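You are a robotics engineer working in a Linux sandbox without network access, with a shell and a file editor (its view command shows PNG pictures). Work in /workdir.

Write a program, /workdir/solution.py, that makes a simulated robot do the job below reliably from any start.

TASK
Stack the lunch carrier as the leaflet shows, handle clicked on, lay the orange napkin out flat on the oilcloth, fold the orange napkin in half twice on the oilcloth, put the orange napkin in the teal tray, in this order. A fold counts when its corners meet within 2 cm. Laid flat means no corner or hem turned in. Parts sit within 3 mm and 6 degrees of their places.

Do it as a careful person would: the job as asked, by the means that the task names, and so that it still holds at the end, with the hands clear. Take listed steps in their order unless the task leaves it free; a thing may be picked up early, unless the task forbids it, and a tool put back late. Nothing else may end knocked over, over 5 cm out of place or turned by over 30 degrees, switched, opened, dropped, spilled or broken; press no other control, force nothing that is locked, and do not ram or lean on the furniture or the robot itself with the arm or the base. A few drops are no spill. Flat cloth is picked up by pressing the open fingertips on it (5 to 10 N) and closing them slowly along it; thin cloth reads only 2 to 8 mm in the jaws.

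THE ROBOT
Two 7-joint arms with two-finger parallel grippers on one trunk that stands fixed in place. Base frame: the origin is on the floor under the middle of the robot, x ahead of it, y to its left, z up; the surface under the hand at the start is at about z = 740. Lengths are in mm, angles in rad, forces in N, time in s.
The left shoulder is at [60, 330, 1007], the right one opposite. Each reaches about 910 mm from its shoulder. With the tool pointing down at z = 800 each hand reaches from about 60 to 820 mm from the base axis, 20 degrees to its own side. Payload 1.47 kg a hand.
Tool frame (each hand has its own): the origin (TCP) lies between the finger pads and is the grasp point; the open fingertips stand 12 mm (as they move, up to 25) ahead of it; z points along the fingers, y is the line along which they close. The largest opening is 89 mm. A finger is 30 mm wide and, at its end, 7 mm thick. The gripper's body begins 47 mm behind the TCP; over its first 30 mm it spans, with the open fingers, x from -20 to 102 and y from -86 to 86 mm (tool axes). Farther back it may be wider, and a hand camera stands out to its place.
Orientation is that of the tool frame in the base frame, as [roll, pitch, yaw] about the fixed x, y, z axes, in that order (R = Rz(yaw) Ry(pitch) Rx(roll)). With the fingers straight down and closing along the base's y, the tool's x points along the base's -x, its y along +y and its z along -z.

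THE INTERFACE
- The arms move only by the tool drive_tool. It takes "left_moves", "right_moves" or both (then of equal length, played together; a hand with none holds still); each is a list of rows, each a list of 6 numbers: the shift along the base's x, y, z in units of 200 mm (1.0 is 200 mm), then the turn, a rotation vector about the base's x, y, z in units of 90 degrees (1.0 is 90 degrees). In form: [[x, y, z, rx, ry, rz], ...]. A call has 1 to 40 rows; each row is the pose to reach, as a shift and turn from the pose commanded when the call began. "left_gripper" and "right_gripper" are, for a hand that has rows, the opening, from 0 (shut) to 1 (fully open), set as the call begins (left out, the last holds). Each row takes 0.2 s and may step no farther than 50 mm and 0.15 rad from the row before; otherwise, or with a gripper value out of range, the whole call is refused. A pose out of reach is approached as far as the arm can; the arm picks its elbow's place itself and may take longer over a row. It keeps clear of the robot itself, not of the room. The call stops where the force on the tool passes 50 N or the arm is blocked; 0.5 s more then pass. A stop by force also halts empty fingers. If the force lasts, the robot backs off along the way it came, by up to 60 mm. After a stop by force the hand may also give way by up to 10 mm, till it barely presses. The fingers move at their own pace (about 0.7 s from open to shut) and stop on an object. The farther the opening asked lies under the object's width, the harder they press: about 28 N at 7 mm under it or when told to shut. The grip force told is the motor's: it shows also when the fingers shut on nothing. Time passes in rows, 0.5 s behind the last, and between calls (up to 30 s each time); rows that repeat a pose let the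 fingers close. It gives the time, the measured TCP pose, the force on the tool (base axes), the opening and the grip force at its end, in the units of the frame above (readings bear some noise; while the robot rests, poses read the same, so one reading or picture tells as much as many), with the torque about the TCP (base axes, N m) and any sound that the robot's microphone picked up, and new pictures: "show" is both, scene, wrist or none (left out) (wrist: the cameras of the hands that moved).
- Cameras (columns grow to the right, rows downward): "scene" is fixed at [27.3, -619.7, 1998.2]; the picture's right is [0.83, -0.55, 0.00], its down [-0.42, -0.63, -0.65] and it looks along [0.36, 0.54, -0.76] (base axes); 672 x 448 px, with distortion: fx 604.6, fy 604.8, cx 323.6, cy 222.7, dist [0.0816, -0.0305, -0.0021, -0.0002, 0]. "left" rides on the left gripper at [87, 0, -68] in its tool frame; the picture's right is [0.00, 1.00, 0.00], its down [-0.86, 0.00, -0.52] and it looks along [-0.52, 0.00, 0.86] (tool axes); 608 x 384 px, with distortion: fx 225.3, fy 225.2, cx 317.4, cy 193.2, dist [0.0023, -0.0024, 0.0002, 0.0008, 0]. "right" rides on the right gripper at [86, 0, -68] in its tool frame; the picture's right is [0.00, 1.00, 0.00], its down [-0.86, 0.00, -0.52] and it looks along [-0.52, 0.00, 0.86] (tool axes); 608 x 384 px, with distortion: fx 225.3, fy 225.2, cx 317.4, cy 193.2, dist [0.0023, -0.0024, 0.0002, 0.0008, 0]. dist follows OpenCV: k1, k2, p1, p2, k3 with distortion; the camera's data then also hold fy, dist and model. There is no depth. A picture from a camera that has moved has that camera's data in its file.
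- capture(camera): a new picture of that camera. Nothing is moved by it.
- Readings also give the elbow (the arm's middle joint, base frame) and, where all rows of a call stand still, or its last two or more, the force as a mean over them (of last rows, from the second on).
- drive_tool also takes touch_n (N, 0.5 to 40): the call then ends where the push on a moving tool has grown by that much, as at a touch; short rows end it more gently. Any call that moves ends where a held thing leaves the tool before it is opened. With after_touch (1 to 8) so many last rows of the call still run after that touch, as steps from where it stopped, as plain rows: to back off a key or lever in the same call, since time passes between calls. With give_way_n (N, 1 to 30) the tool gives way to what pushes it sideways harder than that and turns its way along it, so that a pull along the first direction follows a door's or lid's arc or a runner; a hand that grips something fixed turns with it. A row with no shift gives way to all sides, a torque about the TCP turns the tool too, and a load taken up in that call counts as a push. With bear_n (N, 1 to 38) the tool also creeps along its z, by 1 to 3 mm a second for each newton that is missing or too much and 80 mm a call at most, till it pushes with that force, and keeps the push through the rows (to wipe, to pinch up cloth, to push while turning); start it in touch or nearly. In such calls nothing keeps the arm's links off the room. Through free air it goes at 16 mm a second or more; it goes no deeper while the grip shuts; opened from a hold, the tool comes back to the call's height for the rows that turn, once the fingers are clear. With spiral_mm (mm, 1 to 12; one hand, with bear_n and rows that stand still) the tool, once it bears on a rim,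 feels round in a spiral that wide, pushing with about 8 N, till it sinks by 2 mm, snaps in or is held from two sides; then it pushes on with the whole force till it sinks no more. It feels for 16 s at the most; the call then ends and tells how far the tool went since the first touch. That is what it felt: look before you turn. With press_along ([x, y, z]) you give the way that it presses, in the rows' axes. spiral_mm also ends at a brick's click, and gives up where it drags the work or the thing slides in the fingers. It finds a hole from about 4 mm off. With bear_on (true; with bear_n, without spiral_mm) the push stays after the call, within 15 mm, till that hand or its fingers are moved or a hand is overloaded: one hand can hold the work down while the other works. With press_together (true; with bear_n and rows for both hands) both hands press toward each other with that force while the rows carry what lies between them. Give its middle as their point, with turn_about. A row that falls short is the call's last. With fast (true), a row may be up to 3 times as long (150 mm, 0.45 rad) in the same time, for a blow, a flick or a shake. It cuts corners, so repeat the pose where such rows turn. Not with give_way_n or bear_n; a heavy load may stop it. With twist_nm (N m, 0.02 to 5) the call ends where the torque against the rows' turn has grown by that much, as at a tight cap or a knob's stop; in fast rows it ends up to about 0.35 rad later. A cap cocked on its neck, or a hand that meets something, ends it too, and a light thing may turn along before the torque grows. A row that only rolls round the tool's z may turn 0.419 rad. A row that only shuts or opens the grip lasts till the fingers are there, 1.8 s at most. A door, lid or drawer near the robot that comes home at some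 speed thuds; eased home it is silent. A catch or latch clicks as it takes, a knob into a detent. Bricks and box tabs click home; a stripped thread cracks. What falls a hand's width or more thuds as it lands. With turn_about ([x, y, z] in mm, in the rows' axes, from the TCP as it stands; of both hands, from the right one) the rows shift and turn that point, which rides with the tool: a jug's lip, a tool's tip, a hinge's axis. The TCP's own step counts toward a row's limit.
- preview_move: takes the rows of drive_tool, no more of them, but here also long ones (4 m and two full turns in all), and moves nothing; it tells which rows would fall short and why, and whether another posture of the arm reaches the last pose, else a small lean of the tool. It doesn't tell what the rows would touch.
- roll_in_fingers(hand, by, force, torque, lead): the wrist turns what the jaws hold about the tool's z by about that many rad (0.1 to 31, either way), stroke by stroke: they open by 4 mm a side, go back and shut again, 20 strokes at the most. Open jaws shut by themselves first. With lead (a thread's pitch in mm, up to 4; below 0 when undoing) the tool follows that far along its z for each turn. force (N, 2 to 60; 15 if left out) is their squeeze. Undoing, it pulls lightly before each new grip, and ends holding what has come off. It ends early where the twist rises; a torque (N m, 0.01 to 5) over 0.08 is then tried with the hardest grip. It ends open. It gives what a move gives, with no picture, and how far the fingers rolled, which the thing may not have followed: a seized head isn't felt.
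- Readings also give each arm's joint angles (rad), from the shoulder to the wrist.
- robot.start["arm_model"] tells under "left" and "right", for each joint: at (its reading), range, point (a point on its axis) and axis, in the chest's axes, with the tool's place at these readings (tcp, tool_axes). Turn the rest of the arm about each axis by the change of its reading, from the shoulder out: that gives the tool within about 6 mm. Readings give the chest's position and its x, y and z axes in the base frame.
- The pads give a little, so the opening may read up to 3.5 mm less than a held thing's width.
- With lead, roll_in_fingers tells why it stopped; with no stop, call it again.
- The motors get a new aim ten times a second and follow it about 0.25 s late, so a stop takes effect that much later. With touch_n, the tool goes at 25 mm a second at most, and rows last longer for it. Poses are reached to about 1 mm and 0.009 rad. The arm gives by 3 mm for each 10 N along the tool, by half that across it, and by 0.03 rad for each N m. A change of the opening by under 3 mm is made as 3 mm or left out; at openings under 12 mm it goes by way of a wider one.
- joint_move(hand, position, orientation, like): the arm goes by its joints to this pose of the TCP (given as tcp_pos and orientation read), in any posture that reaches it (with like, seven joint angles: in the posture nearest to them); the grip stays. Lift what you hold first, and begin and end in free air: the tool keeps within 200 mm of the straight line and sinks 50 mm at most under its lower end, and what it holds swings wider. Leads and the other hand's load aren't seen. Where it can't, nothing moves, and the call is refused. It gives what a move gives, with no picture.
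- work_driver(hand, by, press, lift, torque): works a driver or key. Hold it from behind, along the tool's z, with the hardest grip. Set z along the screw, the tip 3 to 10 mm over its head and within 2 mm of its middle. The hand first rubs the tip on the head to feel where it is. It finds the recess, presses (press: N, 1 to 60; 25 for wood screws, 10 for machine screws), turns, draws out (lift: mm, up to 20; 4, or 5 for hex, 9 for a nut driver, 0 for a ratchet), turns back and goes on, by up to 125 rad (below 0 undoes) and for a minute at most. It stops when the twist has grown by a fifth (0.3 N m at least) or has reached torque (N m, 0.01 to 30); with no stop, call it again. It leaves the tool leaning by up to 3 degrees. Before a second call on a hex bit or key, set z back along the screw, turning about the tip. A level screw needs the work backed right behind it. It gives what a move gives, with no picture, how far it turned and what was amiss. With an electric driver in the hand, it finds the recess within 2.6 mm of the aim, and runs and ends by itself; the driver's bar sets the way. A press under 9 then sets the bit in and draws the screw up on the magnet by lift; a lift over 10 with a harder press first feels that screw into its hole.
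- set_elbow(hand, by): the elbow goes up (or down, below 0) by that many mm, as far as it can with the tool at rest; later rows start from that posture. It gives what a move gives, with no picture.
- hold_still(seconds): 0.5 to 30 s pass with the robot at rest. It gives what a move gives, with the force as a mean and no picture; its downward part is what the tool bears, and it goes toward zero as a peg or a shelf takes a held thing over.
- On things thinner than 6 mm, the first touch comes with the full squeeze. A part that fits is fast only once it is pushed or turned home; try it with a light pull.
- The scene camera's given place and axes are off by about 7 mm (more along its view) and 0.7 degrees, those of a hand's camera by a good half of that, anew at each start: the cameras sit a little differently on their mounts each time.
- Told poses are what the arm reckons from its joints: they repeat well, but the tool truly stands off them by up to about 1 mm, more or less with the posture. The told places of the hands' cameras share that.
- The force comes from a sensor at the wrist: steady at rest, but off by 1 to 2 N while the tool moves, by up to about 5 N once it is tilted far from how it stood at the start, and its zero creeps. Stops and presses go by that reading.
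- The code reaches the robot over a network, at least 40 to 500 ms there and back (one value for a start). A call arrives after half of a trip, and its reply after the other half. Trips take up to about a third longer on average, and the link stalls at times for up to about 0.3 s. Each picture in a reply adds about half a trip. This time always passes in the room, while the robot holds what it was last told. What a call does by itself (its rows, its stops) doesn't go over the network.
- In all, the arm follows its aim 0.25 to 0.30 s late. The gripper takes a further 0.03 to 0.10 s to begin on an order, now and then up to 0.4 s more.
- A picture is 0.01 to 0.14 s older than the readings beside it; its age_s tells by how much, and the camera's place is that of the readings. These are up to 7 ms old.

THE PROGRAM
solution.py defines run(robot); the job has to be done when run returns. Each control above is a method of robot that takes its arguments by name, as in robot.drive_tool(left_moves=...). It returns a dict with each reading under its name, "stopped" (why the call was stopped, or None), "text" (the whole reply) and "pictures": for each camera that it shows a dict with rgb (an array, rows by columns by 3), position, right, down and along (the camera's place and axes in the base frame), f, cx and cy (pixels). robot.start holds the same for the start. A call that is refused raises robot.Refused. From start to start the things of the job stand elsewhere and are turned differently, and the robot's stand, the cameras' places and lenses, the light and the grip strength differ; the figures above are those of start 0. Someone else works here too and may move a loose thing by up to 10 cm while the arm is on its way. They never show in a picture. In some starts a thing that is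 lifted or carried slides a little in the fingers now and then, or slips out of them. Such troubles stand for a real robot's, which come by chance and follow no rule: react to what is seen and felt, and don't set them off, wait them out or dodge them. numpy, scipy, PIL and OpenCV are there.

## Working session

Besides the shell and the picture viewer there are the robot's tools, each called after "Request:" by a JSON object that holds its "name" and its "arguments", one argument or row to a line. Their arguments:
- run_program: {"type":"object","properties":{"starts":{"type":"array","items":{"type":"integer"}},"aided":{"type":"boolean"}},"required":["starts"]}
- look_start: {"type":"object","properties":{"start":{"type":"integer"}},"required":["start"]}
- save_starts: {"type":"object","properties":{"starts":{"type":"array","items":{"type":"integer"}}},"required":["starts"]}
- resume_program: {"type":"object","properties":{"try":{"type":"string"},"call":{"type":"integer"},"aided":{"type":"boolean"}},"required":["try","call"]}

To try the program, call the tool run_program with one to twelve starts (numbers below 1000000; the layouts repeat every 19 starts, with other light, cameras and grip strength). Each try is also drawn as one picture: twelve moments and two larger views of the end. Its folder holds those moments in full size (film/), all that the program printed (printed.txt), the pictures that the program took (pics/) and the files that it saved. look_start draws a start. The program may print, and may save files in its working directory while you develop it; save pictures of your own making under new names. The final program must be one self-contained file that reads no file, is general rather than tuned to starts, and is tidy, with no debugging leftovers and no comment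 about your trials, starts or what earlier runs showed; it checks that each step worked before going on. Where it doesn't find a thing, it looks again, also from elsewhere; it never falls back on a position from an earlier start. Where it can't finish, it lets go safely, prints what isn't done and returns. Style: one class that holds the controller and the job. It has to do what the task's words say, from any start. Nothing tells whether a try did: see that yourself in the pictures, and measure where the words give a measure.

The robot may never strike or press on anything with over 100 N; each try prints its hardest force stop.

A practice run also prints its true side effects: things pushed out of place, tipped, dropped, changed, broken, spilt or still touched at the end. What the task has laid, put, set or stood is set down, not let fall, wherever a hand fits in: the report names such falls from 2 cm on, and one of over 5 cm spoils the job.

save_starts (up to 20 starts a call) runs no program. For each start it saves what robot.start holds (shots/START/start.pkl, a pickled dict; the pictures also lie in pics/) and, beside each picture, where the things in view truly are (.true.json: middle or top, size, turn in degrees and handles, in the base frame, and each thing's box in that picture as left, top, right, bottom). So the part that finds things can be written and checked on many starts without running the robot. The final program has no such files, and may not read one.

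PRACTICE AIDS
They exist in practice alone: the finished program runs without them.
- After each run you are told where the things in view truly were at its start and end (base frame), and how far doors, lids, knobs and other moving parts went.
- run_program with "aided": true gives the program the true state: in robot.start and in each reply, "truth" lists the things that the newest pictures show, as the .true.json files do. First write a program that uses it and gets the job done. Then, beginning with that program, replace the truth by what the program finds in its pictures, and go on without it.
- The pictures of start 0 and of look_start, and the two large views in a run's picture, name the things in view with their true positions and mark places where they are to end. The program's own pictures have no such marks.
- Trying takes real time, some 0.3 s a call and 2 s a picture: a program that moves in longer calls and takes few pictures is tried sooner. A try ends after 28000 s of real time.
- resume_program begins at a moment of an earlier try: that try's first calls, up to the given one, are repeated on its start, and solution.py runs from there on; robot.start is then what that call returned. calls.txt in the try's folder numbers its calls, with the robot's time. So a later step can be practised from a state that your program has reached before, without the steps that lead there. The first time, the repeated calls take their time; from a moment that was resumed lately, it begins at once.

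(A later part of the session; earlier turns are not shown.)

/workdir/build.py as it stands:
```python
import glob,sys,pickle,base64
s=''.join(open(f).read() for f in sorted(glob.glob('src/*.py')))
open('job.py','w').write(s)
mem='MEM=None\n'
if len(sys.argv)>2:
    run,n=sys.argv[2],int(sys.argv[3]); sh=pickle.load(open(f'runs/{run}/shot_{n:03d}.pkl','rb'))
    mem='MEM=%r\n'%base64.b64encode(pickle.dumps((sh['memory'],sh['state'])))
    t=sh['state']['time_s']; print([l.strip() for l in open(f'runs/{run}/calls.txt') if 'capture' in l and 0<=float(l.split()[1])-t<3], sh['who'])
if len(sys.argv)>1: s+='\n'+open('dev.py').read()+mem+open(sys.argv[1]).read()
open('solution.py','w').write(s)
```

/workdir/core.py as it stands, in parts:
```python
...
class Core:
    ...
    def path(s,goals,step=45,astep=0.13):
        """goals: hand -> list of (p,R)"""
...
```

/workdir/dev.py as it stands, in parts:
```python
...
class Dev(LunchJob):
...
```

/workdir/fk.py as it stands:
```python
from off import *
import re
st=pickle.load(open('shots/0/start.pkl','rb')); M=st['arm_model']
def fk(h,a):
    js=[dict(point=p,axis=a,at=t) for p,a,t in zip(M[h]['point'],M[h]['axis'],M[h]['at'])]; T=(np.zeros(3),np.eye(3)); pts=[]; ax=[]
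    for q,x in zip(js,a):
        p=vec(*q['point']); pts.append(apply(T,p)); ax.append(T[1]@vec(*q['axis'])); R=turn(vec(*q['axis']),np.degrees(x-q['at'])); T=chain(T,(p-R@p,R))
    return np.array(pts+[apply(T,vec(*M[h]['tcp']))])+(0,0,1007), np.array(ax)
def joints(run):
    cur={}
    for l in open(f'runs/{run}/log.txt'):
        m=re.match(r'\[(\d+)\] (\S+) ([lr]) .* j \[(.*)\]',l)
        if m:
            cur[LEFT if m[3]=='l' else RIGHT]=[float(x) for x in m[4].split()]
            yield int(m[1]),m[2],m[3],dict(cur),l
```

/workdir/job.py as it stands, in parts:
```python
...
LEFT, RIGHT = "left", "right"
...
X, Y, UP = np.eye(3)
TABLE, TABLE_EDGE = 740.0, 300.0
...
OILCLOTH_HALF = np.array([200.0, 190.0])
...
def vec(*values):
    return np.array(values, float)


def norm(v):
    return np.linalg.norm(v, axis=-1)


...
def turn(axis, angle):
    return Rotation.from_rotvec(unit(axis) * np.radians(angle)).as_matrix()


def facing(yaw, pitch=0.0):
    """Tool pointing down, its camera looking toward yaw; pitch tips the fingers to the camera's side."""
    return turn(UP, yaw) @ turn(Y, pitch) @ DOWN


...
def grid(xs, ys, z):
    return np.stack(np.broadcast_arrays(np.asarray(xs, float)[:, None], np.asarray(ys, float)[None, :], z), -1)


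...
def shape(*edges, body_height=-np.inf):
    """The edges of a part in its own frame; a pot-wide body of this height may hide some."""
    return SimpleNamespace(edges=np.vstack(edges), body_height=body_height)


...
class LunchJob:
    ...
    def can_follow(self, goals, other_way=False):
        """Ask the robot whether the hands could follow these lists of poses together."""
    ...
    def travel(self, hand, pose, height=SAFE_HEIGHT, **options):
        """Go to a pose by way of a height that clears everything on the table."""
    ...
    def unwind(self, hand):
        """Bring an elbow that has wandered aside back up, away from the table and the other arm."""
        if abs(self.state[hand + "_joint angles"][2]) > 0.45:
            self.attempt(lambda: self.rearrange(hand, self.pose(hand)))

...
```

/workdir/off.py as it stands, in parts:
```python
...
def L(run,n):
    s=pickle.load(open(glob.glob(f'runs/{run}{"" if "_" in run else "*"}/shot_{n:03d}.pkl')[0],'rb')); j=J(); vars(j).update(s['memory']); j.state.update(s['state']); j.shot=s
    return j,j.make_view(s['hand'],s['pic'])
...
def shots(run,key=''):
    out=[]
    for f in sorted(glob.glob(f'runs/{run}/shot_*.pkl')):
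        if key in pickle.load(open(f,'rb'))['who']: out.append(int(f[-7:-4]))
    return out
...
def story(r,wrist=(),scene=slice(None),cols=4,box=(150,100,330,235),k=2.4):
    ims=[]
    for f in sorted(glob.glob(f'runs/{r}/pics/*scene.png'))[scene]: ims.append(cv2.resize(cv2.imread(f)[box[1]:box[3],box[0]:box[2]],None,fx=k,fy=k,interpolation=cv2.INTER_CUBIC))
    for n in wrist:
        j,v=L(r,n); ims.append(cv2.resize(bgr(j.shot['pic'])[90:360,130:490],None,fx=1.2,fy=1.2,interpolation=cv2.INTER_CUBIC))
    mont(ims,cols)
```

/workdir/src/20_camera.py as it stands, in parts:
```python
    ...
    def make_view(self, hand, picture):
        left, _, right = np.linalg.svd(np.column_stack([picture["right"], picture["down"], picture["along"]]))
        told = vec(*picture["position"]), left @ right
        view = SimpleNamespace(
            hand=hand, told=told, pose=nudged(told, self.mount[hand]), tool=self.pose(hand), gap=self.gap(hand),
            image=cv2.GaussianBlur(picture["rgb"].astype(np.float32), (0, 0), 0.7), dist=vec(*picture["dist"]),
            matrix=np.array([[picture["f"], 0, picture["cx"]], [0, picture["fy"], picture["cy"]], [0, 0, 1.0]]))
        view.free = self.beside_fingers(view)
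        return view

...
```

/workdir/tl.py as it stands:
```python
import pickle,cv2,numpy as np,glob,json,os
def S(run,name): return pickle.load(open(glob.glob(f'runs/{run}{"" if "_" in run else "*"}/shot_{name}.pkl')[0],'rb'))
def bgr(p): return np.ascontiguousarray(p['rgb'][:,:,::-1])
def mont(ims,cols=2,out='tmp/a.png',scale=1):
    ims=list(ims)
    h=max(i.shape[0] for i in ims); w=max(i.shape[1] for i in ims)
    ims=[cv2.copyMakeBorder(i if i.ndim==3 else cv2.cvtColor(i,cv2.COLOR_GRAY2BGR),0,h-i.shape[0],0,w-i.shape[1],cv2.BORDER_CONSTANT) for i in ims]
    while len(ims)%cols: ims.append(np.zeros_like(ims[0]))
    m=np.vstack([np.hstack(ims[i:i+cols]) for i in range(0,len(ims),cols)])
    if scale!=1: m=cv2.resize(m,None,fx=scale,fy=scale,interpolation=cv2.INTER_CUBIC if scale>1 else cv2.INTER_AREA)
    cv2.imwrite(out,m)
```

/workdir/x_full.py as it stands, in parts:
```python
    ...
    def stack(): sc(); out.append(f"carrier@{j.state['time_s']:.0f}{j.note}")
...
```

Request:
{"name": "resume_program", "arguments": {
  "try": "048_start41",
  "call": 289,
  "aided": true
}}

```text
start 41: the program ran to its end; ended at 571 s after 58 calls; force stops 0; side effects: none; picture: runs/061_start41/film.png
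truly, at the start (base frame, mm): lunch carrier middle [553.0, 26.0, 835.0], turned -94.0 degrees; red lunch pot middle [391.0, 54.0, 767.0], turned -91.0 degrees; yellow lunch pot middle [702.0, 20.0, 767.0], turned -90.0 degrees; carrier lid middle [470.0, -132.0, 754.0], turned -90.0 degrees; lunch spoon middle [637.0, -163.0, 746.0], turned 90.0 degrees; carrier handle middle [678.0, -116.0, 755.0], turned 4.0 degrees; orange napkin middle [420.0, 675.0, 764.0], its own corners [[457.0, 668.0, 740.0], [424.0, 562.0, 741.0], [458.0, 679.0, 787.0], [386.0, 810.0, 743.0]], 20% lying open; oilcloth top [540.0, 320.0, 740.0], turned -90.0 degrees; lunch tray top [690.0, 640.0, 744.0], turned -90.0 degrees; red stave middle [568.0, -267.0, 814.0], turned -90.0 degrees; blue stave middle [614.0, -267.0, 814.0], turned -90.0 degrees; teal tray middle [690.0, 640.0, 755.0], turned -90.0 degrees; white stave middle [660.0, -267.0, 814.0], turned -90.0 degrees; blue stave middle [568.0, -345.0, 814.0], turned -90.0 degrees
truly, at the end (base frame, mm): lunch carrier middle [552.0, 26.0, 835.0], turned -95.0 degrees; red lunch pot middle [569.0, 26.0, 815.0], turned -95.0 degrees; yellow lunch pot middle [570.0, 26.0, 863.0], turned -95.0 degrees; carrier lid middle [571.0, 26.0, 898.0], turned 15.0 degrees; lunch spoon middle [489.0, 31.0, 819.0], turned -95.0 degrees; carrier handle middle [569.0, 25.0, 932.0], turned 85.0 degrees; orange napkin middle [614.0, 633.0, 760.0], its own corners [[646.0, 545.0, 748.0], [547.0, 548.0, 762.0], [485.0, 615.0, 741.0], [516.0, 667.0, 741.0]], 30% lying open; oilcloth top [540.0, 320.0, 740.0], turned -90.0 degrees; lunch tray top [690.0, 640.0, 744.0], turned -90.0 degrees; white stave middle [568.0, -423.0, 814.0], turned -90.0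 degrees; blue stave middle [568.0, -345.0, 814.0], turned -90.0 degrees; tension hoop middle [444.0, -333.0, 748.0], turned -60.0 degrees; drum base middle [544.0, -595.0, 840.0], turned -90.0 degrees; blue stave middle [660.0, -423.0, 814.0], turned -90.0 degrees; red stave middle [568.0, -267.0, 814.0], turned -90.0 degrees; red stave middle [660.0, -345.0, 814.0], turned -90.0 degrees
([[-228, -159, 10], [-228, -154, 3], [-229, -154, 2], [-226, -156, 1]], 758.0, 0.26, 48.4)
tilts [-0. -0.  0.] [-0.  -0.2  0. ] 89.99999999999999
shut ([[-229, -158, 7], [-230, -154, 3], [-231, -155, 2], [-228, -156, 1]], 773.0, 0.2, 2.0)
hung ([[-99, -76, 72], [-183, 15, 1], [-213, -38, 1], [-144, -97, 6]], 903.0, 0.2, 2.0)
laid ([[-44, -89, 11], [-176, 26, 1], [-207, -23, 1], [-148, -91, 26]], 802.0, 0.29, 2.0)
landed ([[-53, -95, 9], [-176, 26, 1], [-207, -23, 1], [-148, -91, 23]], 803.0, 0.29, 2.0)
ironed ([[-50, -98, 8], [-176, 26, 1], [-207, -26, 1], [-145, -93, 22]], 802.0, 0.3, 73.1)
after ([[-46, -96, 8], [-176, 26, 1], [-207, -26, 1], [-145, -93, 22]], 801.0, 0.3, 75.6) [690.0, 640.0, 744.0]
0
```

```bash
cd /workdir; python - <<E
from off import *
story('061_start41',wrist=(1,2),scene=slice(0,4),cols=3,box=(190,100,340,220),k=2.8)
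E
./lg 061_start41 524 548 | cut -c1-100
```

```text
[525] rearrange left [-1. -0.6 0.6 2.2 0.5 1.2 -0.6] [-0. -0.5 -0.1 2.2 -0. 1.1 -0.2]
[529] touch_down/follow_steps l 13 [534.2 375.2 785.4] F [0.2 0. -0.3] gap 64.1
[531] run/touch_down l 3 [535. 375.2 765.7] F [0. 0.4 1.6] gap 64.4 {'touch_n': 3} STOP the force on
[532] rub/press l 2 [534.5 375.4 764.9] F [0.2 0.3 4.3] gap 64.7 {'bear_n': 6, 'press_along': [0, 0,
[533] rub/press l 2 [535.6 381.2 765.6] F [-0.1 -0.7 4.7] gap 49.6 {'bear_n': 6, 'press_along': [0, 
[534] rub/press l 2 [536.5 387.1 766.9] F [-0.4 -0.7 6.2] gap 37.2 {'bear_n': 6, 'press_along': [0, 
[536] rub/press l 2 [537.3 393.7 767.3] F [0.1 -1.1 7.2] gap 24.4 {'bear_n': 6, 'press_along': [0, 0
[537] rub/press l 2 [537.4 399.8 767.4] F [0.6 -1.7 6.2] gap 12.3 {'bear_n': 6, 'press_along': [0, 0
[538] rub/press l 2 [537.6 406.5 767.1] F [0.5 -0.9 5.7] gap 2.0 {'bear_n': 6, 'press_along': [0, 0,
[544] run/follow_steps l 23 [608.8 639.6 911.4] F [0.4 0. -0.6] gap 2.0
[544] LOOK 002 left _run_code/<module>/run
[548] run/follow_steps l 13 [706. 636.2 798.4] F [0.8 0.1 -0.1] gap 2.0
[548] LOOK 003 left _run_code/<module>/run
```

View /workdir/tmp/a.png

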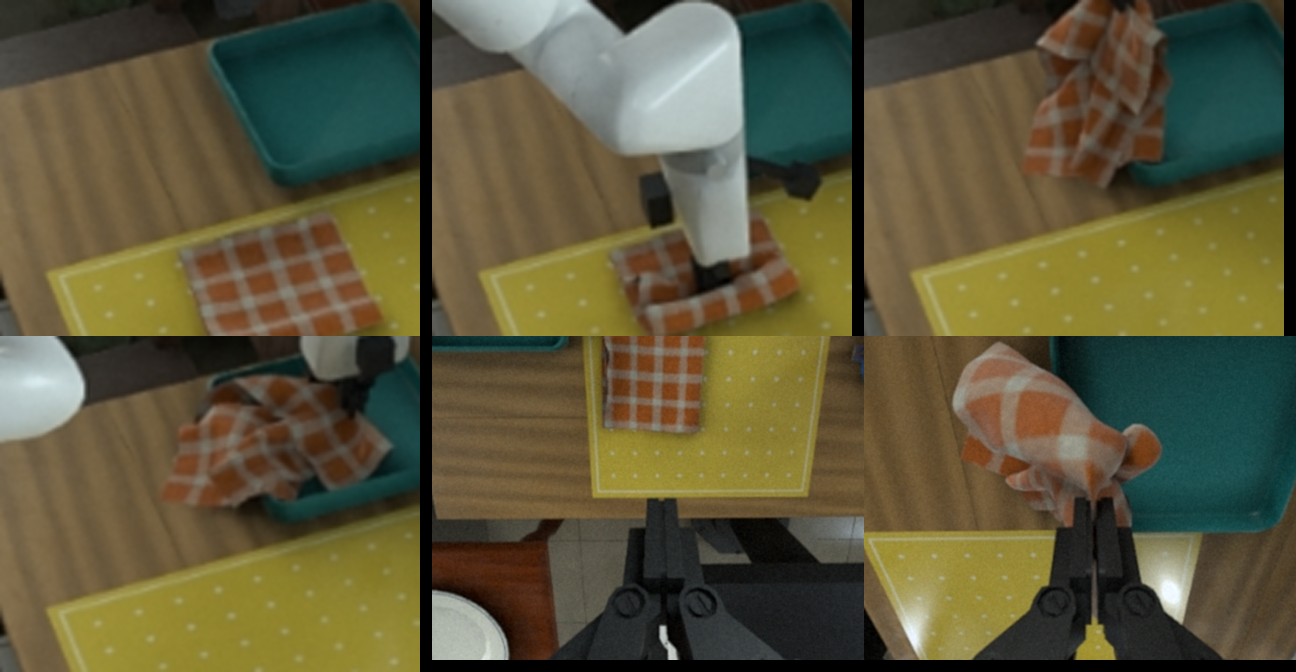

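```bash
cd /workdir; cat > t14.py <<'E'
from fk import *
print(M[LEFT]['range'], M[LEFT]['at']); print(np.array(M[LEFT]['point'])); print(np.array(M[LEFT]['axis']), M[LEFT]['tool_axes'])
E
python t14.py; grep -h "preview False" runs/059_start41/log.txt | cut -c1-420 | head -8; python - <<E
from off import *
ims=[cv2.imread(f'/workdir/shots/{k}/pics/'+[f for f in os.listdir(f'/workdir/shots/{k}/pics') if f.endswith('scene.png')][0])[0:300,0:380] for k in range(19) if os.path.exists(f'/workdir/shots/{k}')]
print(len(ims)); mont(ims,5,scale=0.9)
E
```

```text
[[-3.05433, 3.05433], [-2.02458, 2.05949], [-3.05433, 3.05433], [-0.05236, 3.15905], [-3.05433, 3.05433], [-1.65806, 3.10669], [-3.05433, 3.05433]] [-1.23622, -0.26721, 0.8498, 2.0464, 0.20857, 1.2781, 2.67629]
[[ 60.  330.    0. ]
 [ 60.  330.    0. ]
 [ 34.6 257.  282.6]
 [ 82.8 275.6 291.8]
 [402.8 418.1 266.2]
 [402.8 418.1 266.2]
 [470.9 452.2 169.3]]
[[ 0.    0.   -1.  ]
 [-0.94  0.33  0.  ]
 [ 0.09  0.25 -0.96]
 [-0.39  0.9   0.2 ]
 [-0.86 -0.43  0.29]
 [-0.45  0.89  0.  ]
 [-0.   -0.    1.  ]] [[-1.0, 0.0004, -0.0017], [0.0004, 1.0, 0.0008], [0.0017, 0.0008, -1.0]]
[520]    preview False fold_first left hand would fall short: row 21, 22, 23 (row 21: joint 2, 4 at its end (1 is at the shoulder); short by 7.0 mm and 0.0 rad; another posture of the arm reaches the last pose)
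[520]    preview False fold_first left hand would fall short: row 21, 22, 23, 24 (row 21: the arm would meet the robot's body; short by 22.0 mm and 0.0 rad; another posture of the arm reaches the last pose)
[520]    preview False fold_first left hand would fall short: row 21, 22, 23, 24 (row 21: joint 2, 4 at its end (1 is at the shoulder); short by 38.0 mm and 0.0 rad; another posture of the arm reaches the last pose)
[520]    preview False fold_first left hand would fall short: row 19, 20, 21, 22, 23, 24 (row 19: the arm would meet the robot's body; short by 9.0 mm and 0.035 rad; another posture of the arm reaches the last pose)
[520]    preview False fold_first left hand would fall short: row 18, 19, 20, 21, 22, 23, 24, 25 (row 18: joint 2, 4 at its end (1 is at the shoulder); short by 6.0 mm and 0.035 rad; no clear posture reaches the last pose from here; it does with the tool turned by [0.0, 0.262, 0.0] rad about the base axes)
[520]    preview False fold_first left hand would fall short: row 18, 19, 20, 21, 22, 23, 24, 25, 26 (row 18: the arm would meet the robot's body; short by 14.0 mm and 0.07 rad; no clear posture reaches the last pose from here; it does with the tool turned by [-0.122, 0.192, -0.122] rad about the base axes)
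[520]    preview False fold_first left hand would fall short: row 21, 22, 23 (row 21: the arm would meet the robot's body; short by 9.0 mm and 0.0 rad; another posture of the arm reaches the last pose)
[520]    preview False fold_first left hand would fall short: row 22, 23, 24 (row 22: the arm would meet the robot's body; short by 9.0 mm and 0.0 rad; another posture of the arm reaches the last pose)
19
```

View /workdir/tmp/a.png

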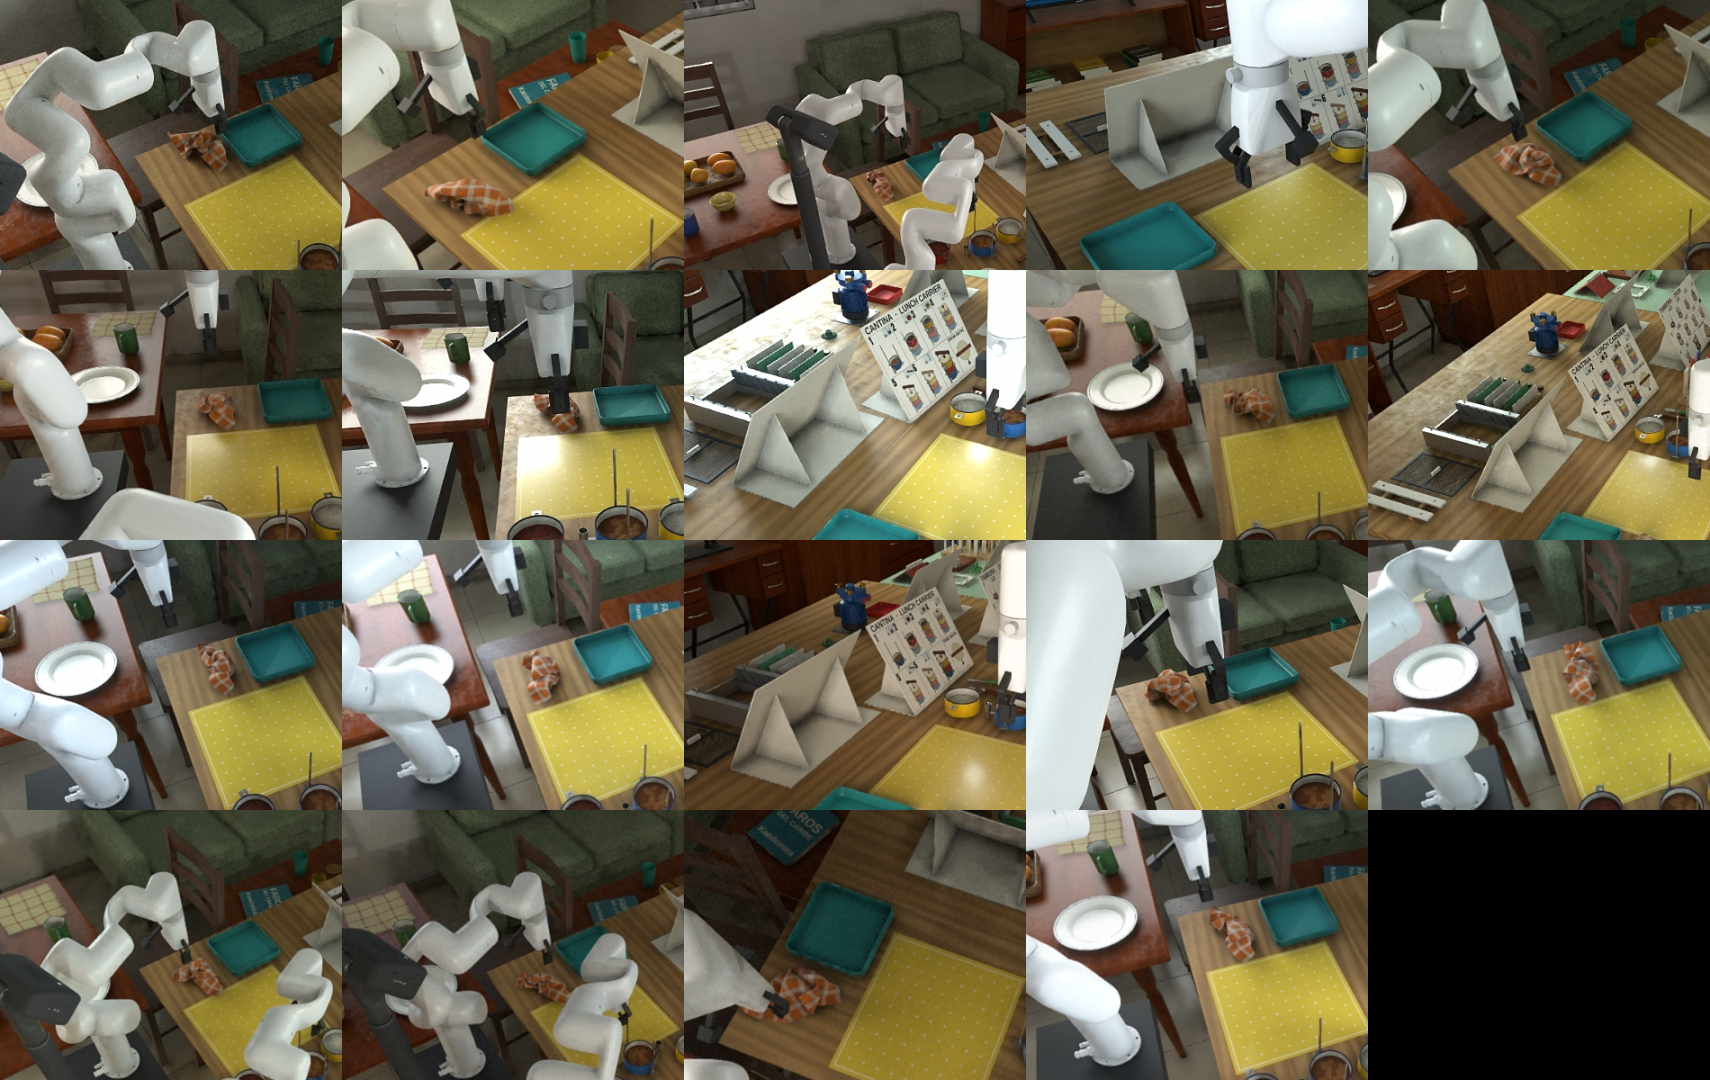

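```bash
cd /workdir; cat > x_c8.py <<'E'
def run(robot):
    j=Dev(robot)
    j.travel(LEFT,(vec(420,500,1000),facing(180))); j.unwind(LEFT)
    for lean in (45,60,70):
      for yaw in (90,270):
        rows=[]
        for y in (440,500,560,620):
            out=''
            for psi in (-45,-30,-15,0,15,30,45):
                R=turn(UP,psi)@turn(Y,-lean)@facing(yaw); p=vec(298,y,735)-24*R[:,2]
                ok=j.can_follow({LEFT:[(vec(420,y,900),turn(UP,psi)@facing(yaw)),(vec(330,y,850),R),(p-25*X+40*UP,R),(p-25*X-15*UP,R),(p,R)]})
                out+='O' if ok else 'b' if 'body' in j.preview else 'j' if 'joint' in j.preview else '?'
            rows.append(f'{y}:{out}')
        print(lean,yaw,*rows)
E
python build.py x_c8.py 048_start41 45
```

```text
['289 493.3 s capture'] see_napkin/look_down/look_at
```

Request:
{"name": "resume_program", "arguments": {
  "try": "048_start41",
  "call": 289,
  "aided": true
}}

```text
start 41: the program ran to its end; ended at 520 s after 169 calls; force stops 0; side effects: none; picture: runs/062_start41/film.png
truly, at the start (base frame, mm): lunch carrier middle [553.0, 26.0, 835.0], turned -94.0 degrees; red lunch pot middle [391.0, 54.0, 767.0], turned -91.0 degrees; yellow lunch pot middle [702.0, 20.0, 767.0], turned -90.0 degrees; carrier lid middle [470.0, -132.0, 754.0], turned -90.0 degrees; lunch spoon middle [637.0, -163.0, 746.0], turned 90.0 degrees; carrier handle middle [678.0, -116.0, 755.0], turned 4.0 degrees; orange napkin middle [420.0, 675.0, 764.0], its own corners [[457.0, 668.0, 740.0], [424.0, 562.0, 741.0], [458.0, 679.0, 787.0], [386.0, 810.0, 743.0]], 20% lying open; oilcloth top [540.0, 320.0, 740.0], turned -90.0 degrees; lunch tray top [690.0, 640.0, 744.0], turned -90.0 degrees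; red stave middle [568.0, -267.0, 814.0], turned -90.0 degrees; blue stave middle [614.0, -267.0, 814.0], turned -90.0 degrees; teal tray middle [690.0, 640.0, 755.0], turned -90.0 degrees; white stave middle [660.0, -267.0, 814.0], turned -90.0 degrees; blue stave middle [568.0, -345.0, 814.0], turned -90.0 degrees
truly, at the end (base frame, mm): lunch carrier middle [552.0, 26.0, 835.0], turned -95.0 degrees; red lunch pot middle [569.0, 26.0, 815.0], turned -95.0 degrees; yellow lunch pot middle [570.0, 26.0, 863.0], turned -95.0 degrees; carrier lid middle [571.0, 26.0, 898.0], turned 15.0 degrees; lunch spoon middle [489.0, 31.0, 819.0], turned -95.0 degrees; carrier handle middle [569.0, 25.0, 932.0], turned 85.0 degrees; orange napkin middle [531.0, 324.0, 742.0], its own corners [[457.0, 166.0, 741.0], [466.0, 483.0, 741.0], [463.0, 485.0, 742.0], [453.0, 170.0, 743.0]], 50% lying open; oilcloth top [540.0, 320.0, 740.0], turned -90.0 degrees; lunch tray top [690.0, 640.0, 744.0], turned -90.0 degrees; white stave middle [568.0, -423.0, 814.0], turned -90.0 degrees; blue stave middle [568.0, -345.0, 814.0], turned -90.0 degrees; tension hoop middle [444.0, -333.0, 748.0], turned -60.0 degrees; drum base middle [544.0, -595.0, 840.0], turned -90.0 degrees; blue stave middle [660.0, -423.0, 814.0], turned -90.0 degrees; red stave middle [568.0, -267.0, 814.0], turned -90.0 degrees; red stave middle [660.0, -345.0, 814.0], turned -90.0 degrees
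45 90 440:OOjObbb 500:OOOOObb 560:OOOOOOO 620:OOOOOOO
45 270 440:OOjObbj 500:OOOOObj 560:OOOOOOO 620:OOOOOOO
60 90 440:OObbbbb 500:OOOObbb 560:OOOOOOj 620:bOOOOOb
60 270 440:OObbbjb 500:OOOObbj 560:OOOOOOj 620:OOOOOOb
70 90 440:bbbbbbb 500:bbbbbjj 560:bbObObj 620:bbOOOOb
70 270 440:OObbbjj 500:OOObbjb 560:OOOOObj 620:OOOOOOb
```

```bash
cd /workdir; sed -n 1,75p src/20_camera.py; cat > t15.py <<'E'
from off import *
import json
ims=[]
for k in (0,1,5,6,8,10,11,13,14,18):
    st=pickle.load(open(f'shots/{k}/start.pkl','rb')); p=st['pictures']['scene']
    tj=glob.glob(f'shots/{k}/pics/*scene*.true.json')[0]; T=json.load(open(tj)); T=T if isinstance(T,list) else T.get('things') or list(T.values())[0]
    O=[t for t in T if t['name']=='oilcloth'][0]['top']
    sp=grid(np.arange(900,-200,-4),np.arange(1100,200,-4),745.0)
    R=np.array([p['right'],p['down'],p['along']]); c=(sp-p['position'])@R.T
    K=np.array([[p['f'],0,p['cx']],[0,p.get('fy',p['f']),p['cy']],[0,0,1]])
    uv,_=cv2.projectPoints(c.reshape(-1,3),np.zeros(3),np.zeros(3),K,np.array(p.get('dist',np.zeros(5)),float)); uv=uv.reshape(*sp.shape[:2],2).astype(np.float32)
    a=cv2.remap(np.ascontiguousarray(p['rgb'][...,::-1]),uv[...,0],uv[...,1],cv2.INTER_LINEAR)
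    P=lambda x,y:(int((1100-y)/4),int((900-x)/4))
    cv2.line(a,P(300,200),P(300,1100),(255,0,0)); cv2.line(a,P(-200,560),P(400,560),(0,0,255)); cv2.line(a,P(-200,660),P(400,660),(0,255,0)); cv2.putText(a,f'{k} {O[:2]}',(3,12),0,0.45,(255,255,255),1); ims.append(a)
mont(ims,5,scale=1.4)
E
python t15.py
```

```text
    # ---------------------------------------------------------------- pictures

    def make_view(self, hand, picture):
        left, _, right = np.linalg.svd(np.column_stack([picture["right"], picture["down"], picture["along"]]))
        told = vec(*picture["position"]), left @ right
        view = SimpleNamespace(
            hand=hand, told=told, pose=nudged(told, self.mount[hand]), tool=self.pose(hand), gap=self.gap(hand),
            image=cv2.GaussianBlur(picture["rgb"].astype(np.float32), (0, 0), 0.7), dist=vec(*picture["dist"]),
            matrix=np.array([[picture["f"], 0, picture["cx"]], [0, picture["fy"], picture["cy"]], [0, 0, 1.0]]))
        view.free = self.beside_fingers(view)
        return view

    def look(self, hand):
        return self.make_view(hand, self.robot.capture(camera=hand)["pictures"][hand])

    def lookout(self, hand, target, height, rotation):
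        """Tool pose at a height from which the hand's camera looks at a target, as nearly as the arm can."""
        eye, along = rotation @ CAMERA_PLACE, rotation @ CAMERA_ALONG
        return self.within_reach(hand, (target + along * (height + eye[2] - target[2]) / along[2] - eye, rotation))

    def look_at(self, hand, target, height, rotation, **options):
        self.travel(hand, self.lookout(hand, target, height, rotation), **options)
        return self.look(hand)

    @staticmethod
    def project(view, points):
        q = (points - view.pose[0]) @ view.pose[1]
        x, y = (np.clip(q[..., k] / np.maximum(q[..., 2], 1e-3), -2.5, 2.5) for k in (0, 1))
        k1, k2, p1, p2 = view.dist[:4]
        r2 = x * x + y * y
        radial = 1 + k1 * r2 + k2 * r2 * r2
        bent = np.stack([x * radial + 2 * p1 * x * y + p2 * (r2 + 2 * x * x),
                         y * radial + 2 * p2 * x * y + p1 * (r2 + 2 * y * y)], -1)
        return bent * np.diag(view.matrix)[:2] + view.matrix[:2, 2]

    @staticmethod
    def rays(view, pixels):
        flat = cv2.undistortPoints(np.asarray(pixels, float).reshape(-1, 1, 2), view.matrix, view.dist)[:, 0]
        return unit(np.column_stack([flat, np.ones(len(flat))]) @ view.pose[1].T)

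    def on_level(self, view, pixels, z):
        rays = self.rays(view, pixels)
        return view.pose[0] + rays * ((z - view.pose[0][2]) / np.minimum(rays[:, 2:], -1e-3))

    @staticmethod
    def pick(image, pixels):
        """Values of an image at pixels of any array shape; zero outside it."""
        flat = pixels.reshape(-1, 2).astype(np.float32)
        padded = np.pad(flat, ((0, -len(flat) % 256), (0, 0))).reshape(-1, 256, 2)
        values = cv2.remap(image, padded, None, cv2.INTER_LINEAR).reshape(-1, *image.shape[2:])
        return values[:len(flat)].reshape(pixels.shape[:-1] + image.shape[2:])

    def colours(self, view, points):
        """The colours seen toward points, and which of these are in the picture and clear of the fingers."""
        pixels = self.project(view, points)
        return self.pick(view.image, pixels), self.pick(view.free, pixels) > 0.99

    def gripper_boxes(self, gap):
        """Rough boxes round the fingers and their links, as (x, y, z) ranges in the tool frame."""
        tip, inner = self.tip_length(gap), gap / 2
        boxes = [((-45, 45), (-55, 55), (-240, -88))]
        for side in (1, -1):
            boxes += [((-16, 16), (side * inner, side * (inner + 8)), (tip - 22, tip)),
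                      ((-16, 16), (side * inner, side * (inner + 14)), (tip - 45, tip - 22)),
                      ((-20, 20), (side * (inner - 4), side * (inner + 24)), (tip - 62, tip - 45)),
                      ((-20, 20), (0, side * (inner + 42)), (-88, tip - 62))]
        return boxes

    @lru_cache
    def hand_model(self, gap):
        """Boxes round the gripper and its camera, and points all through them."""
        boxes = self.gripper_boxes(gap) + [((70, 103), (-16, 16), (-88, -47)), ((30, 90), (-12, 12), (-130, -80))]
        return np.array(boxes), np.vstack([box_corners(*(np.linspace(a, b, max(int(abs(b - a) / 18), 1) + 2) for a, b in box))
                                           for box in boxes])
```

View /workdir/tmp/a.png

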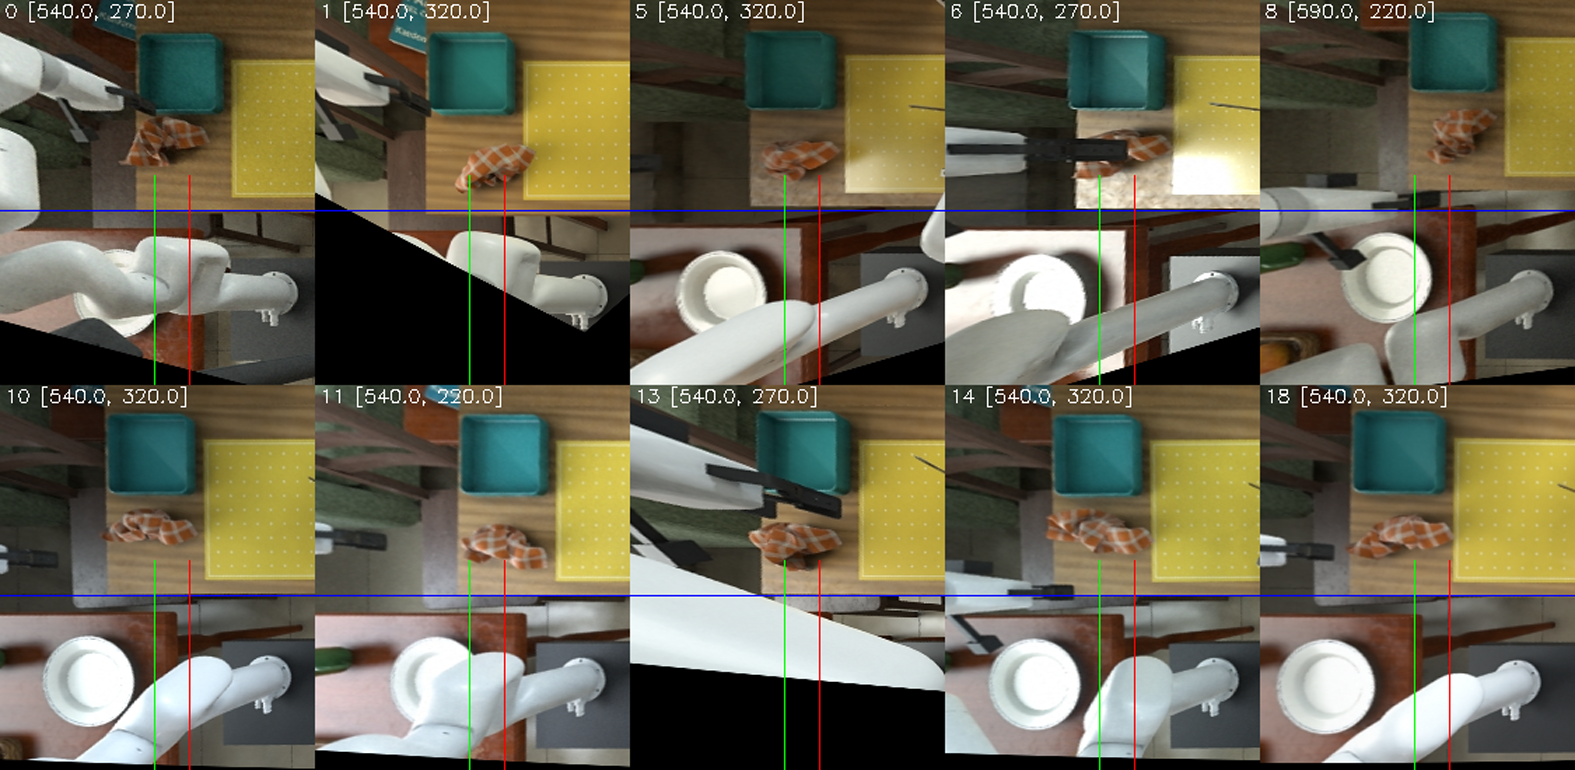

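```bash
cd /workdir; cat > x_c8.py <<'E'
def run(robot):
    j=Dev(robot)
    j.travel(LEFT,(vec(420,300,1000),facing(180))); j.unwind(LEFT)
    for lean in (45,55,65):
      for yaw in (90,270):
        rows=[]
        for y in (60,110,160,210):
            out=''
            for psi in (-45,-30,-15,0,15,30,45):
                R=turn(UP,psi)@turn(Y,-lean)@facing(yaw); p=vec(298,y,740)-24*R[:,2]
                ok=j.can_follow({LEFT:[(vec(360,y,950),turn(UP,psi)@facing(yaw)),(vec(290,y,850),R),(p-25*X+40*UP,R),(p-25*X-5*UP,R),(p,R)]})
                out+='O' if ok else 'b' if 'body' in j.preview else 'j' if 'joint' in j.preview else '?'
            rows.append(f'{y}:{out}')
        print(lean,yaw,*rows)
E
python build.py x_c8.py 048_start41 45
```

```text
['289 493.3 s capture'] see_napkin/look_down/look_at
```

Request:
{"name": "resume_program", "arguments": {
  "try": "048_start41",
  "call": 289,
  "aided": true
}}

```text
start 41: the program ran to its end; ended at 520 s after 169 calls; force stops 0; side effects: none; picture: runs/063_start41/film.png
truly, at the start (base frame, mm): lunch carrier middle [553.0, 26.0, 835.0], turned -94.0 degrees; red lunch pot middle [391.0, 54.0, 767.0], turned -91.0 degrees; yellow lunch pot middle [702.0, 20.0, 767.0], turned -90.0 degrees; carrier lid middle [470.0, -132.0, 754.0], turned -90.0 degrees; lunch spoon middle [637.0, -163.0, 746.0], turned 90.0 degrees; carrier handle middle [678.0, -116.0, 755.0], turned 4.0 degrees; orange napkin middle [420.0, 675.0, 764.0], its own corners [[457.0, 668.0, 740.0], [424.0, 562.0, 741.0], [458.0, 679.0, 787.0], [386.0, 810.0, 743.0]], 20% lying open; oilcloth top [540.0, 320.0, 740.0], turned -90.0 degrees; lunch tray top [690.0, 640.0, 744.0], turned -90.0 degrees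; red stave middle [568.0, -267.0, 814.0], turned -90.0 degrees; blue stave middle [614.0, -267.0, 814.0], turned -90.0 degrees; teal tray middle [690.0, 640.0, 755.0], turned -90.0 degrees; white stave middle [660.0, -267.0, 814.0], turned -90.0 degrees; blue stave middle [568.0, -345.0, 814.0], turned -90.0 degrees
truly, at the end (base frame, mm): lunch carrier middle [552.0, 26.0, 835.0], turned -95.0 degrees; red lunch pot middle [569.0, 26.0, 815.0], turned -95.0 degrees; yellow lunch pot middle [570.0, 26.0, 863.0], turned -95.0 degrees; carrier lid middle [571.0, 26.0, 898.0], turned 15.0 degrees; lunch spoon middle [489.0, 31.0, 819.0], turned -95.0 degrees; carrier handle middle [569.0, 25.0, 932.0], turned 85.0 degrees; orange napkin middle [531.0, 324.0, 742.0], its own corners [[457.0, 166.0, 741.0], [466.0, 483.0, 741.0], [463.0, 485.0, 742.0], [453.0, 170.0, 743.0]], 50% lying open; oilcloth top [540.0, 320.0, 740.0], turned -90.0 degrees; lunch tray top [690.0, 640.0, 744.0], turned -90.0 degrees; white stave middle [568.0, -423.0, 814.0], turned -90.0 degrees; blue stave middle [568.0, -345.0, 814.0], turned -90.0 degrees; tension hoop middle [444.0, -333.0, 748.0], turned -60.0 degrees; drum base middle [544.0, -595.0, 840.0], turned -90.0 degrees; blue stave middle [660.0, -423.0, 814.0], turned -90.0 degrees; red stave middle [568.0, -267.0, 814.0], turned -90.0 degrees; red stave middle [660.0, -345.0, 814.0], turned -90.0 degrees
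45 90 60:OOOOOOO 110:OOOOOOO 160:jjbOOOO 210:jjjjbOO
45 270 60:ObbbObb 110:OjbbbOb 160:jbjjbbO 210:jbjjjbb
55 90 60:OOOOOOO 110:bOOOOOO 160:jjjOOOO 210:jjjjbOO
55 270 60:jbbbOOb 110:bjbbbOb 160:jbjjbbO 210:jbjjjbb
65 90 60:bbbbbbO 110:bjbbbbO 160:bbbbbbO 210:jjjjbbO
65 270 60:jbbbbbb 110:bjbbbbb 160:bbjjbbO 210:jbjjjbb
```

```bash
cd /workdir; sed -n 76,213p src/20_camera.py; grep -n "TABLE_EDGE" src/*.py | cut -c1-150
```

```text
    def beside_fingers(self, view):
        """Mask of the part of a hand's picture that its own gripper leaves free."""
        free = np.ones(view.image.shape[:2], np.uint8)
        for box in self.gripper_boxes(view.gap)[1:] + [((-37, 37), (-40, 40), (-80, -76))]:
            corners = self.project(view, apply(view.tool, box_corners(*box)))
            cv2.fillConvexPoly(free, cv2.convexHull(corners.astype(np.int32)), 0)
        free[-30:] = 0
        return cv2.erode(free, np.ones((7, 7), np.uint8), borderValue=0).astype(np.float32)

    @staticmethod
    def tints(colours):
        """Log ratios of red and of blue to green, and log brightness."""
        log = np.log(colours + 8)
        return log[..., 0] - log[..., 1], log[..., 2] - log[..., 1], log[..., 1]

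    def top_view(self, view, z):
        """A level over the table as a grid of spots 2 mm apart, their colours and which of them are in view."""
        spots = grid(np.arange(280, 900, 2), np.arange(-460, 800, 2), z)
        return (spots, *self.colours(view, spots))

    @staticmethod
    def blobs(mask, least):
        """The connected patches of a mask with at least so many cells, the largest first."""
        labels = ndimage.label(ndimage.binary_opening(mask))[0]
        sizes = np.bincount(labels.ravel())
        return [labels == k for k in np.argsort(-sizes) if k and sizes[k] >= least]

    # ---------------------------------------------------------------- the oilcloth, and the cameras' mounts

    def yellow(self, colours):
        red, blue, light = self.tints(colours)
        return (red > -0.12) & (red < 0.26) & (blue < -0.55 - red) & (light > 4.0)

    def find_dots(self, view):
        """Centres of the oilcloth's dots in a picture."""
        ground = cv2.medianBlur(view.image.astype(np.uint8), 13).astype(np.float32)
        red, blue, _ = self.tints(ground)
        inside = ndimage.binary_erosion((abs(red - 0.07) < 0.22) & (blue < -0.4) & (view.free > 0), iterations=6)
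        rise = view.image[..., 2] - ground[..., 2]
        dots = []
        for v, u in zip(*np.nonzero(inside & (rise > 12) & (rise == ndimage.maximum_filter(rise, 9)))):
            patch = rise[v - 6:v + 7, u - 6:u + 7] - 0.4 * rise[v, u]
            labels = ndimage.label(patch > 0)[0]
            blob = labels == labels[6, 6]
            if blob[1:-1, 1:-1].sum() == blob.sum():
                dots.append(vec(u - 6, v - 6) + ndimage.center_of_mass(blob * patch)[::-1])
        return np.array(dots)

    def camera_from_dots(self, view):
        """The camera's pose in the frame of the dot lattice, and the cells of the dots; None if they are too few."""
        dots = self.find_dots(view)
        if len(dots) < 20:
            return None
        spots = self.on_level(view, dots, TABLE)
        links = (spots[:, None] - spots[None]).reshape(-1, 3)
        links = links[abs(norm(links) - DOT_PITCH.mean()) < 5]
        angle = np.degrees(np.angle(np.sum((links[:, 0] + 1j * links[:, 1]) ** 4))) / 4
        results = []
        for yaw in (angle, angle + 90):
            seed = spots[np.argmin(norm(spots - np.median(spots, 0)))]
            trial = SimpleNamespace(**vars(view))
            trial.pose = chain(inverse((seed, turn(UP, yaw))), view.pose)
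            for radius, tolerance in ((100, 9), (150, 6), (400, 5), (400, 1.5)):
                flat = self.on_level(trial, dots, 0)[:, :2]
                cells = np.round(flat / DOT_PITCH)
                good = (norm(flat) < radius) & (norm(flat - cells * DOT_PITCH) < tolerance)
                if good.sum() < 8:
                    break
                points, start = np.column_stack([cells * DOT_PITCH, 0 * cells[:, 0]])[good], trial.pose

                def misfit(change):
                    trial.pose = nudged(start, change)
                    return (self.project(trial, points) - dots[good]).ravel()

                fit = least_squares(misfit, np.zeros(6), loss="cauchy", f_scale=0.4, x_scale="jac")
                trial.pose = nudged(start, fit.x)
            else:
                results.append((np.median(abs(fit.fun)) * len(dots) / good.sum(), good.sum(), trial.pose, cells[good]))
        best = min(results, key=lambda result: result[0], default=None)
        return best[2:] if best and best[0] < 0.4 and best[1] >= 18 else None

    def solve_mounts(self, sightings):
        """Fit both cameras' mounting errors and the oilcloth's pose to (view, camera pose on the lattice, cells)."""
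        def lattice(view, seen, mount):
            return chain(nudged(view.told, mount), inverse(seen))

        def mounts(x):
            return {LEFT: x[:6], RIGHT: x[6:12]}

        def misfit(x):
            errors = [x[:12] / np.tile([10, 10, 10, 0.03, 0.03, 0.03], 2)]
            for view, seen, _ in sightings:
                eye = nudged(view.told, mounts(x)[view.hand])
                tilt = Rotation.from_matrix(turn(UP, -x[14]) @ eye[1] @ seen[1].T)
                half_turn = turn(UP, 180 * round(tilt.magnitude() / np.pi))
                offset = turn(UP, -x[14]) @ (eye[0] - vec(x[12], x[13], TABLE)) - half_turn @ seen[0]
                errors += [np.r_[wrap(offset[:2], DOT_PITCH), offset[2]] / 0.6,
                           (tilt * Rotation.from_matrix(half_turn)).as_rotvec() / 0.001]
            return np.concatenate(errors)

        first = lattice(*sightings[0][:2], np.zeros(6))
        x = np.r_[np.zeros(12), first[0][:2], wrap(heading(first[1][:, 0]), 180)]
        x = least_squares(misfit, x, loss="soft_l1", f_scale=2, x_scale="jac").x
        self.mount = mounts(x)
        frame = vec(x[12], x[13], TABLE), turn(UP, x[14])
        cells = np.vstack([
            np.round(apply(chain(inverse(frame), lattice(view, seen, self.mount[view.hand])),
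                           np.column_stack([own * DOT_PITCH, 0 * own[:, 0]]))[:, :2] / DOT_PITCH)
            for view, seen, own in sightings])
        middle = [max(range(-8, 9), key=lambda k: np.sum(abs(column - k) <= 4)) for column in cells.T]
        self.oilcloth = apply(frame, np.r_[middle * DOT_PITCH, 0]), frame[1]

    def calibrate(self):
        """Find the oilcloth and learn from its dots how the cameras sit on the hands."""
        self.move_both({hand: [(at_height(self.pose(hand)[0], SAFE_HEIGHT + 30), facing(180))] for hand in OTHER},
                       {hand: 0 for hand in OTHER})
        for target in (vec(540, 300, TABLE), vec(540, 100, TABLE), vec(540, 520, TABLE)):
            spots, colours, seen = self.top_view(self.look_at(LEFT, target, 1060, facing(180, 20)), TABLE)
            cloth = self.blobs(self.yellow(colours) & seen, 10000)
            if cloth:
                break
        else:
            raise RuntimeError("the oilcloth wasn't found")
        middle, sightings = spots[cloth[0]].mean(0), []
        for hand, views in CALIBRATION_VIEWS.items():
            for x, y, yaw, pitch in views:
                view = self.look_at(hand, middle + (x, y, 0), SAFE_HEIGHT, facing(yaw, pitch))
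                seen = self.camera_from_dots(view)
                if seen:
                    sightings.append((view, *seen))
                if sum(sighting[0].hand == hand for sighting in sightings) == 3:
                    break
            if hand == LEFT:
                self.park(hand)
        if {sighting[0].hand for sighting in sightings} != {LEFT, RIGHT}:
            raise RuntimeError("the oilcloth's dots couldn't be made out")
        self.solve_mounts(sightings)

src/00_head.py:19:TABLE, TABLE_EDGE = 740.0, 300.0
src/60_cloth.py:11:        seen &= spots[..., 0] > TABLE_EDGE - 4
src/60_cloth.py:31:                hidden = ndimage.binary_dilation(blob, iterations=3) & ~seen & (spots[..., 0] > TABLE_EDGE)
src/70_handling.py:106:        top, brink = TABLE + drop + HEADROOM, vec(TABLE_EDGE - 60, end[1], TABLE + 30)
src/70_handling.py:175:                        shortcut=[step for step, point in zip(lay, path) if point[0] > TABLE_EDGE + 50][1:],
src/80_napkin.py:60:        return (grip.point[0] > TABLE_EDGE + 28 and all(norm(grip.point - miss) > 12 for miss in self.misses)
src/80_napkin.py:126:        end = at_height((TABLE_EDGE + 215, self.beside_carrier(0, 85, (-150, -90))[1] + span / 2), TABLE)
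src/80_napkin.py:163:        end = at_height((TABLE_EDGE + 130, self.beside_carrier(0, 85, (-130, -90))[1]), TABLE)
src/80_napkin.py:187:        astray = self.is_flat(cloth) or cloth.share > 0.78 and cloth.outline[:, 0].min() < TABLE_EDGE
```

```bash
cd /workdir; cat > t16.py <<'E'
from off import *
def edge(j,view):
    middle=j.oilcloth[0]
    xs=middle[0]-OILCLOTH_HALF[0]-np.arange(10,160.)
    colours,seen=j.colours(view,grid(xs,middle[1]+np.arange(-200,200,4),TABLE))
    own=seen[:90].all(0)
    if own.sum()<15: return None
    tints=np.stack(j.tints(colours[:,own]),-1)*(1,1,0.5)
    steps=np.median(norm(ndimage.gaussian_filter1d(tints,2,axis=0,order=1))*seen[:,own],1)
    steps[~np.r_[seen[6:,own].mean(1)>0.9,[False]*6]]=0
    peaks=(steps==ndimage.maximum_filter(steps,7))&(steps>0.35*steps.max())
    return xs[peaks][0],steps[peaks][0],steps[:int(np.argmax(peaks))-6].max(initial=0)
for d in sorted(glob.glob('runs/04[6-8]_*')):
    r=d[5:]; out=[]
    for n in shots(r,'see_napkin')[1:9]:
        j,v=L(r,n); e=edge(j,v)
        if e: out.append('%.0f/%.0f/%.0f'%(e[0],1000*e[1],1000*e[2]))
    if out: print(r,j.oilcloth[0][:2].round(),*out)
E
python t16.py
```

```text
048_start38 [540. 270.] 300/79/10 300/49/9 300/47/9 299/74/12 301/35/8 301/46/9 300/49/12 315/38/4
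048_start39 [540. 319.] 298/71/12 299/35/9 298/72/14 299/34/9 298/67/14 299/34/8 298/64/12 314/15/10
048_start40 [540. 320.] 299/35/9 298/63/12 299/31/8 298/61/12 300/24/8 323/17/3 314/17/10 298/58/12
048_start41 [540. 320.] 300/66/10 300/36/10 302/35/9 301/33/11 302/33/21 303/38/15 301/35/11 300/58/14
048_start42 [540. 320.] 300/60/14 300/38/9 301/43/10 301/32/10 301/32/10 299/35/19 301/64/12 301/75/11
048_start43 [540. 319.] 299/74/14 300/34/9 299/74/13 298/70/16 300/34/9 299/60/15 300/28/12 302/41/10
048_start44 [540. 270.] 300/56/8 299/65/10 300/34/8 299/36/10 321/27/4 322/28/3 324/43/0 324/42/0
048_start46 [589. 220.] 350/33/7 349/30/8 351/23/7 350/25/8 350/27/9 349/31/10 349/27/10 349/29/10
048_start47 [540. 319.] 300/71/10 300/65/12 297/42/25 298/49/19 300/52/12 299/59/15 299/65/14 299/63/13
048_start48 [540. 319.] 299/73/11 300/37/8 300/37/8 301/37/6 301/38/7 300/39/8 299/68/10 298/74/14
048_start49 [540. 220.] 300/37/8 300/36/9 300/39/9 205/80/25 300/31/8 300/31/8 300/30/10 300/36/9
```

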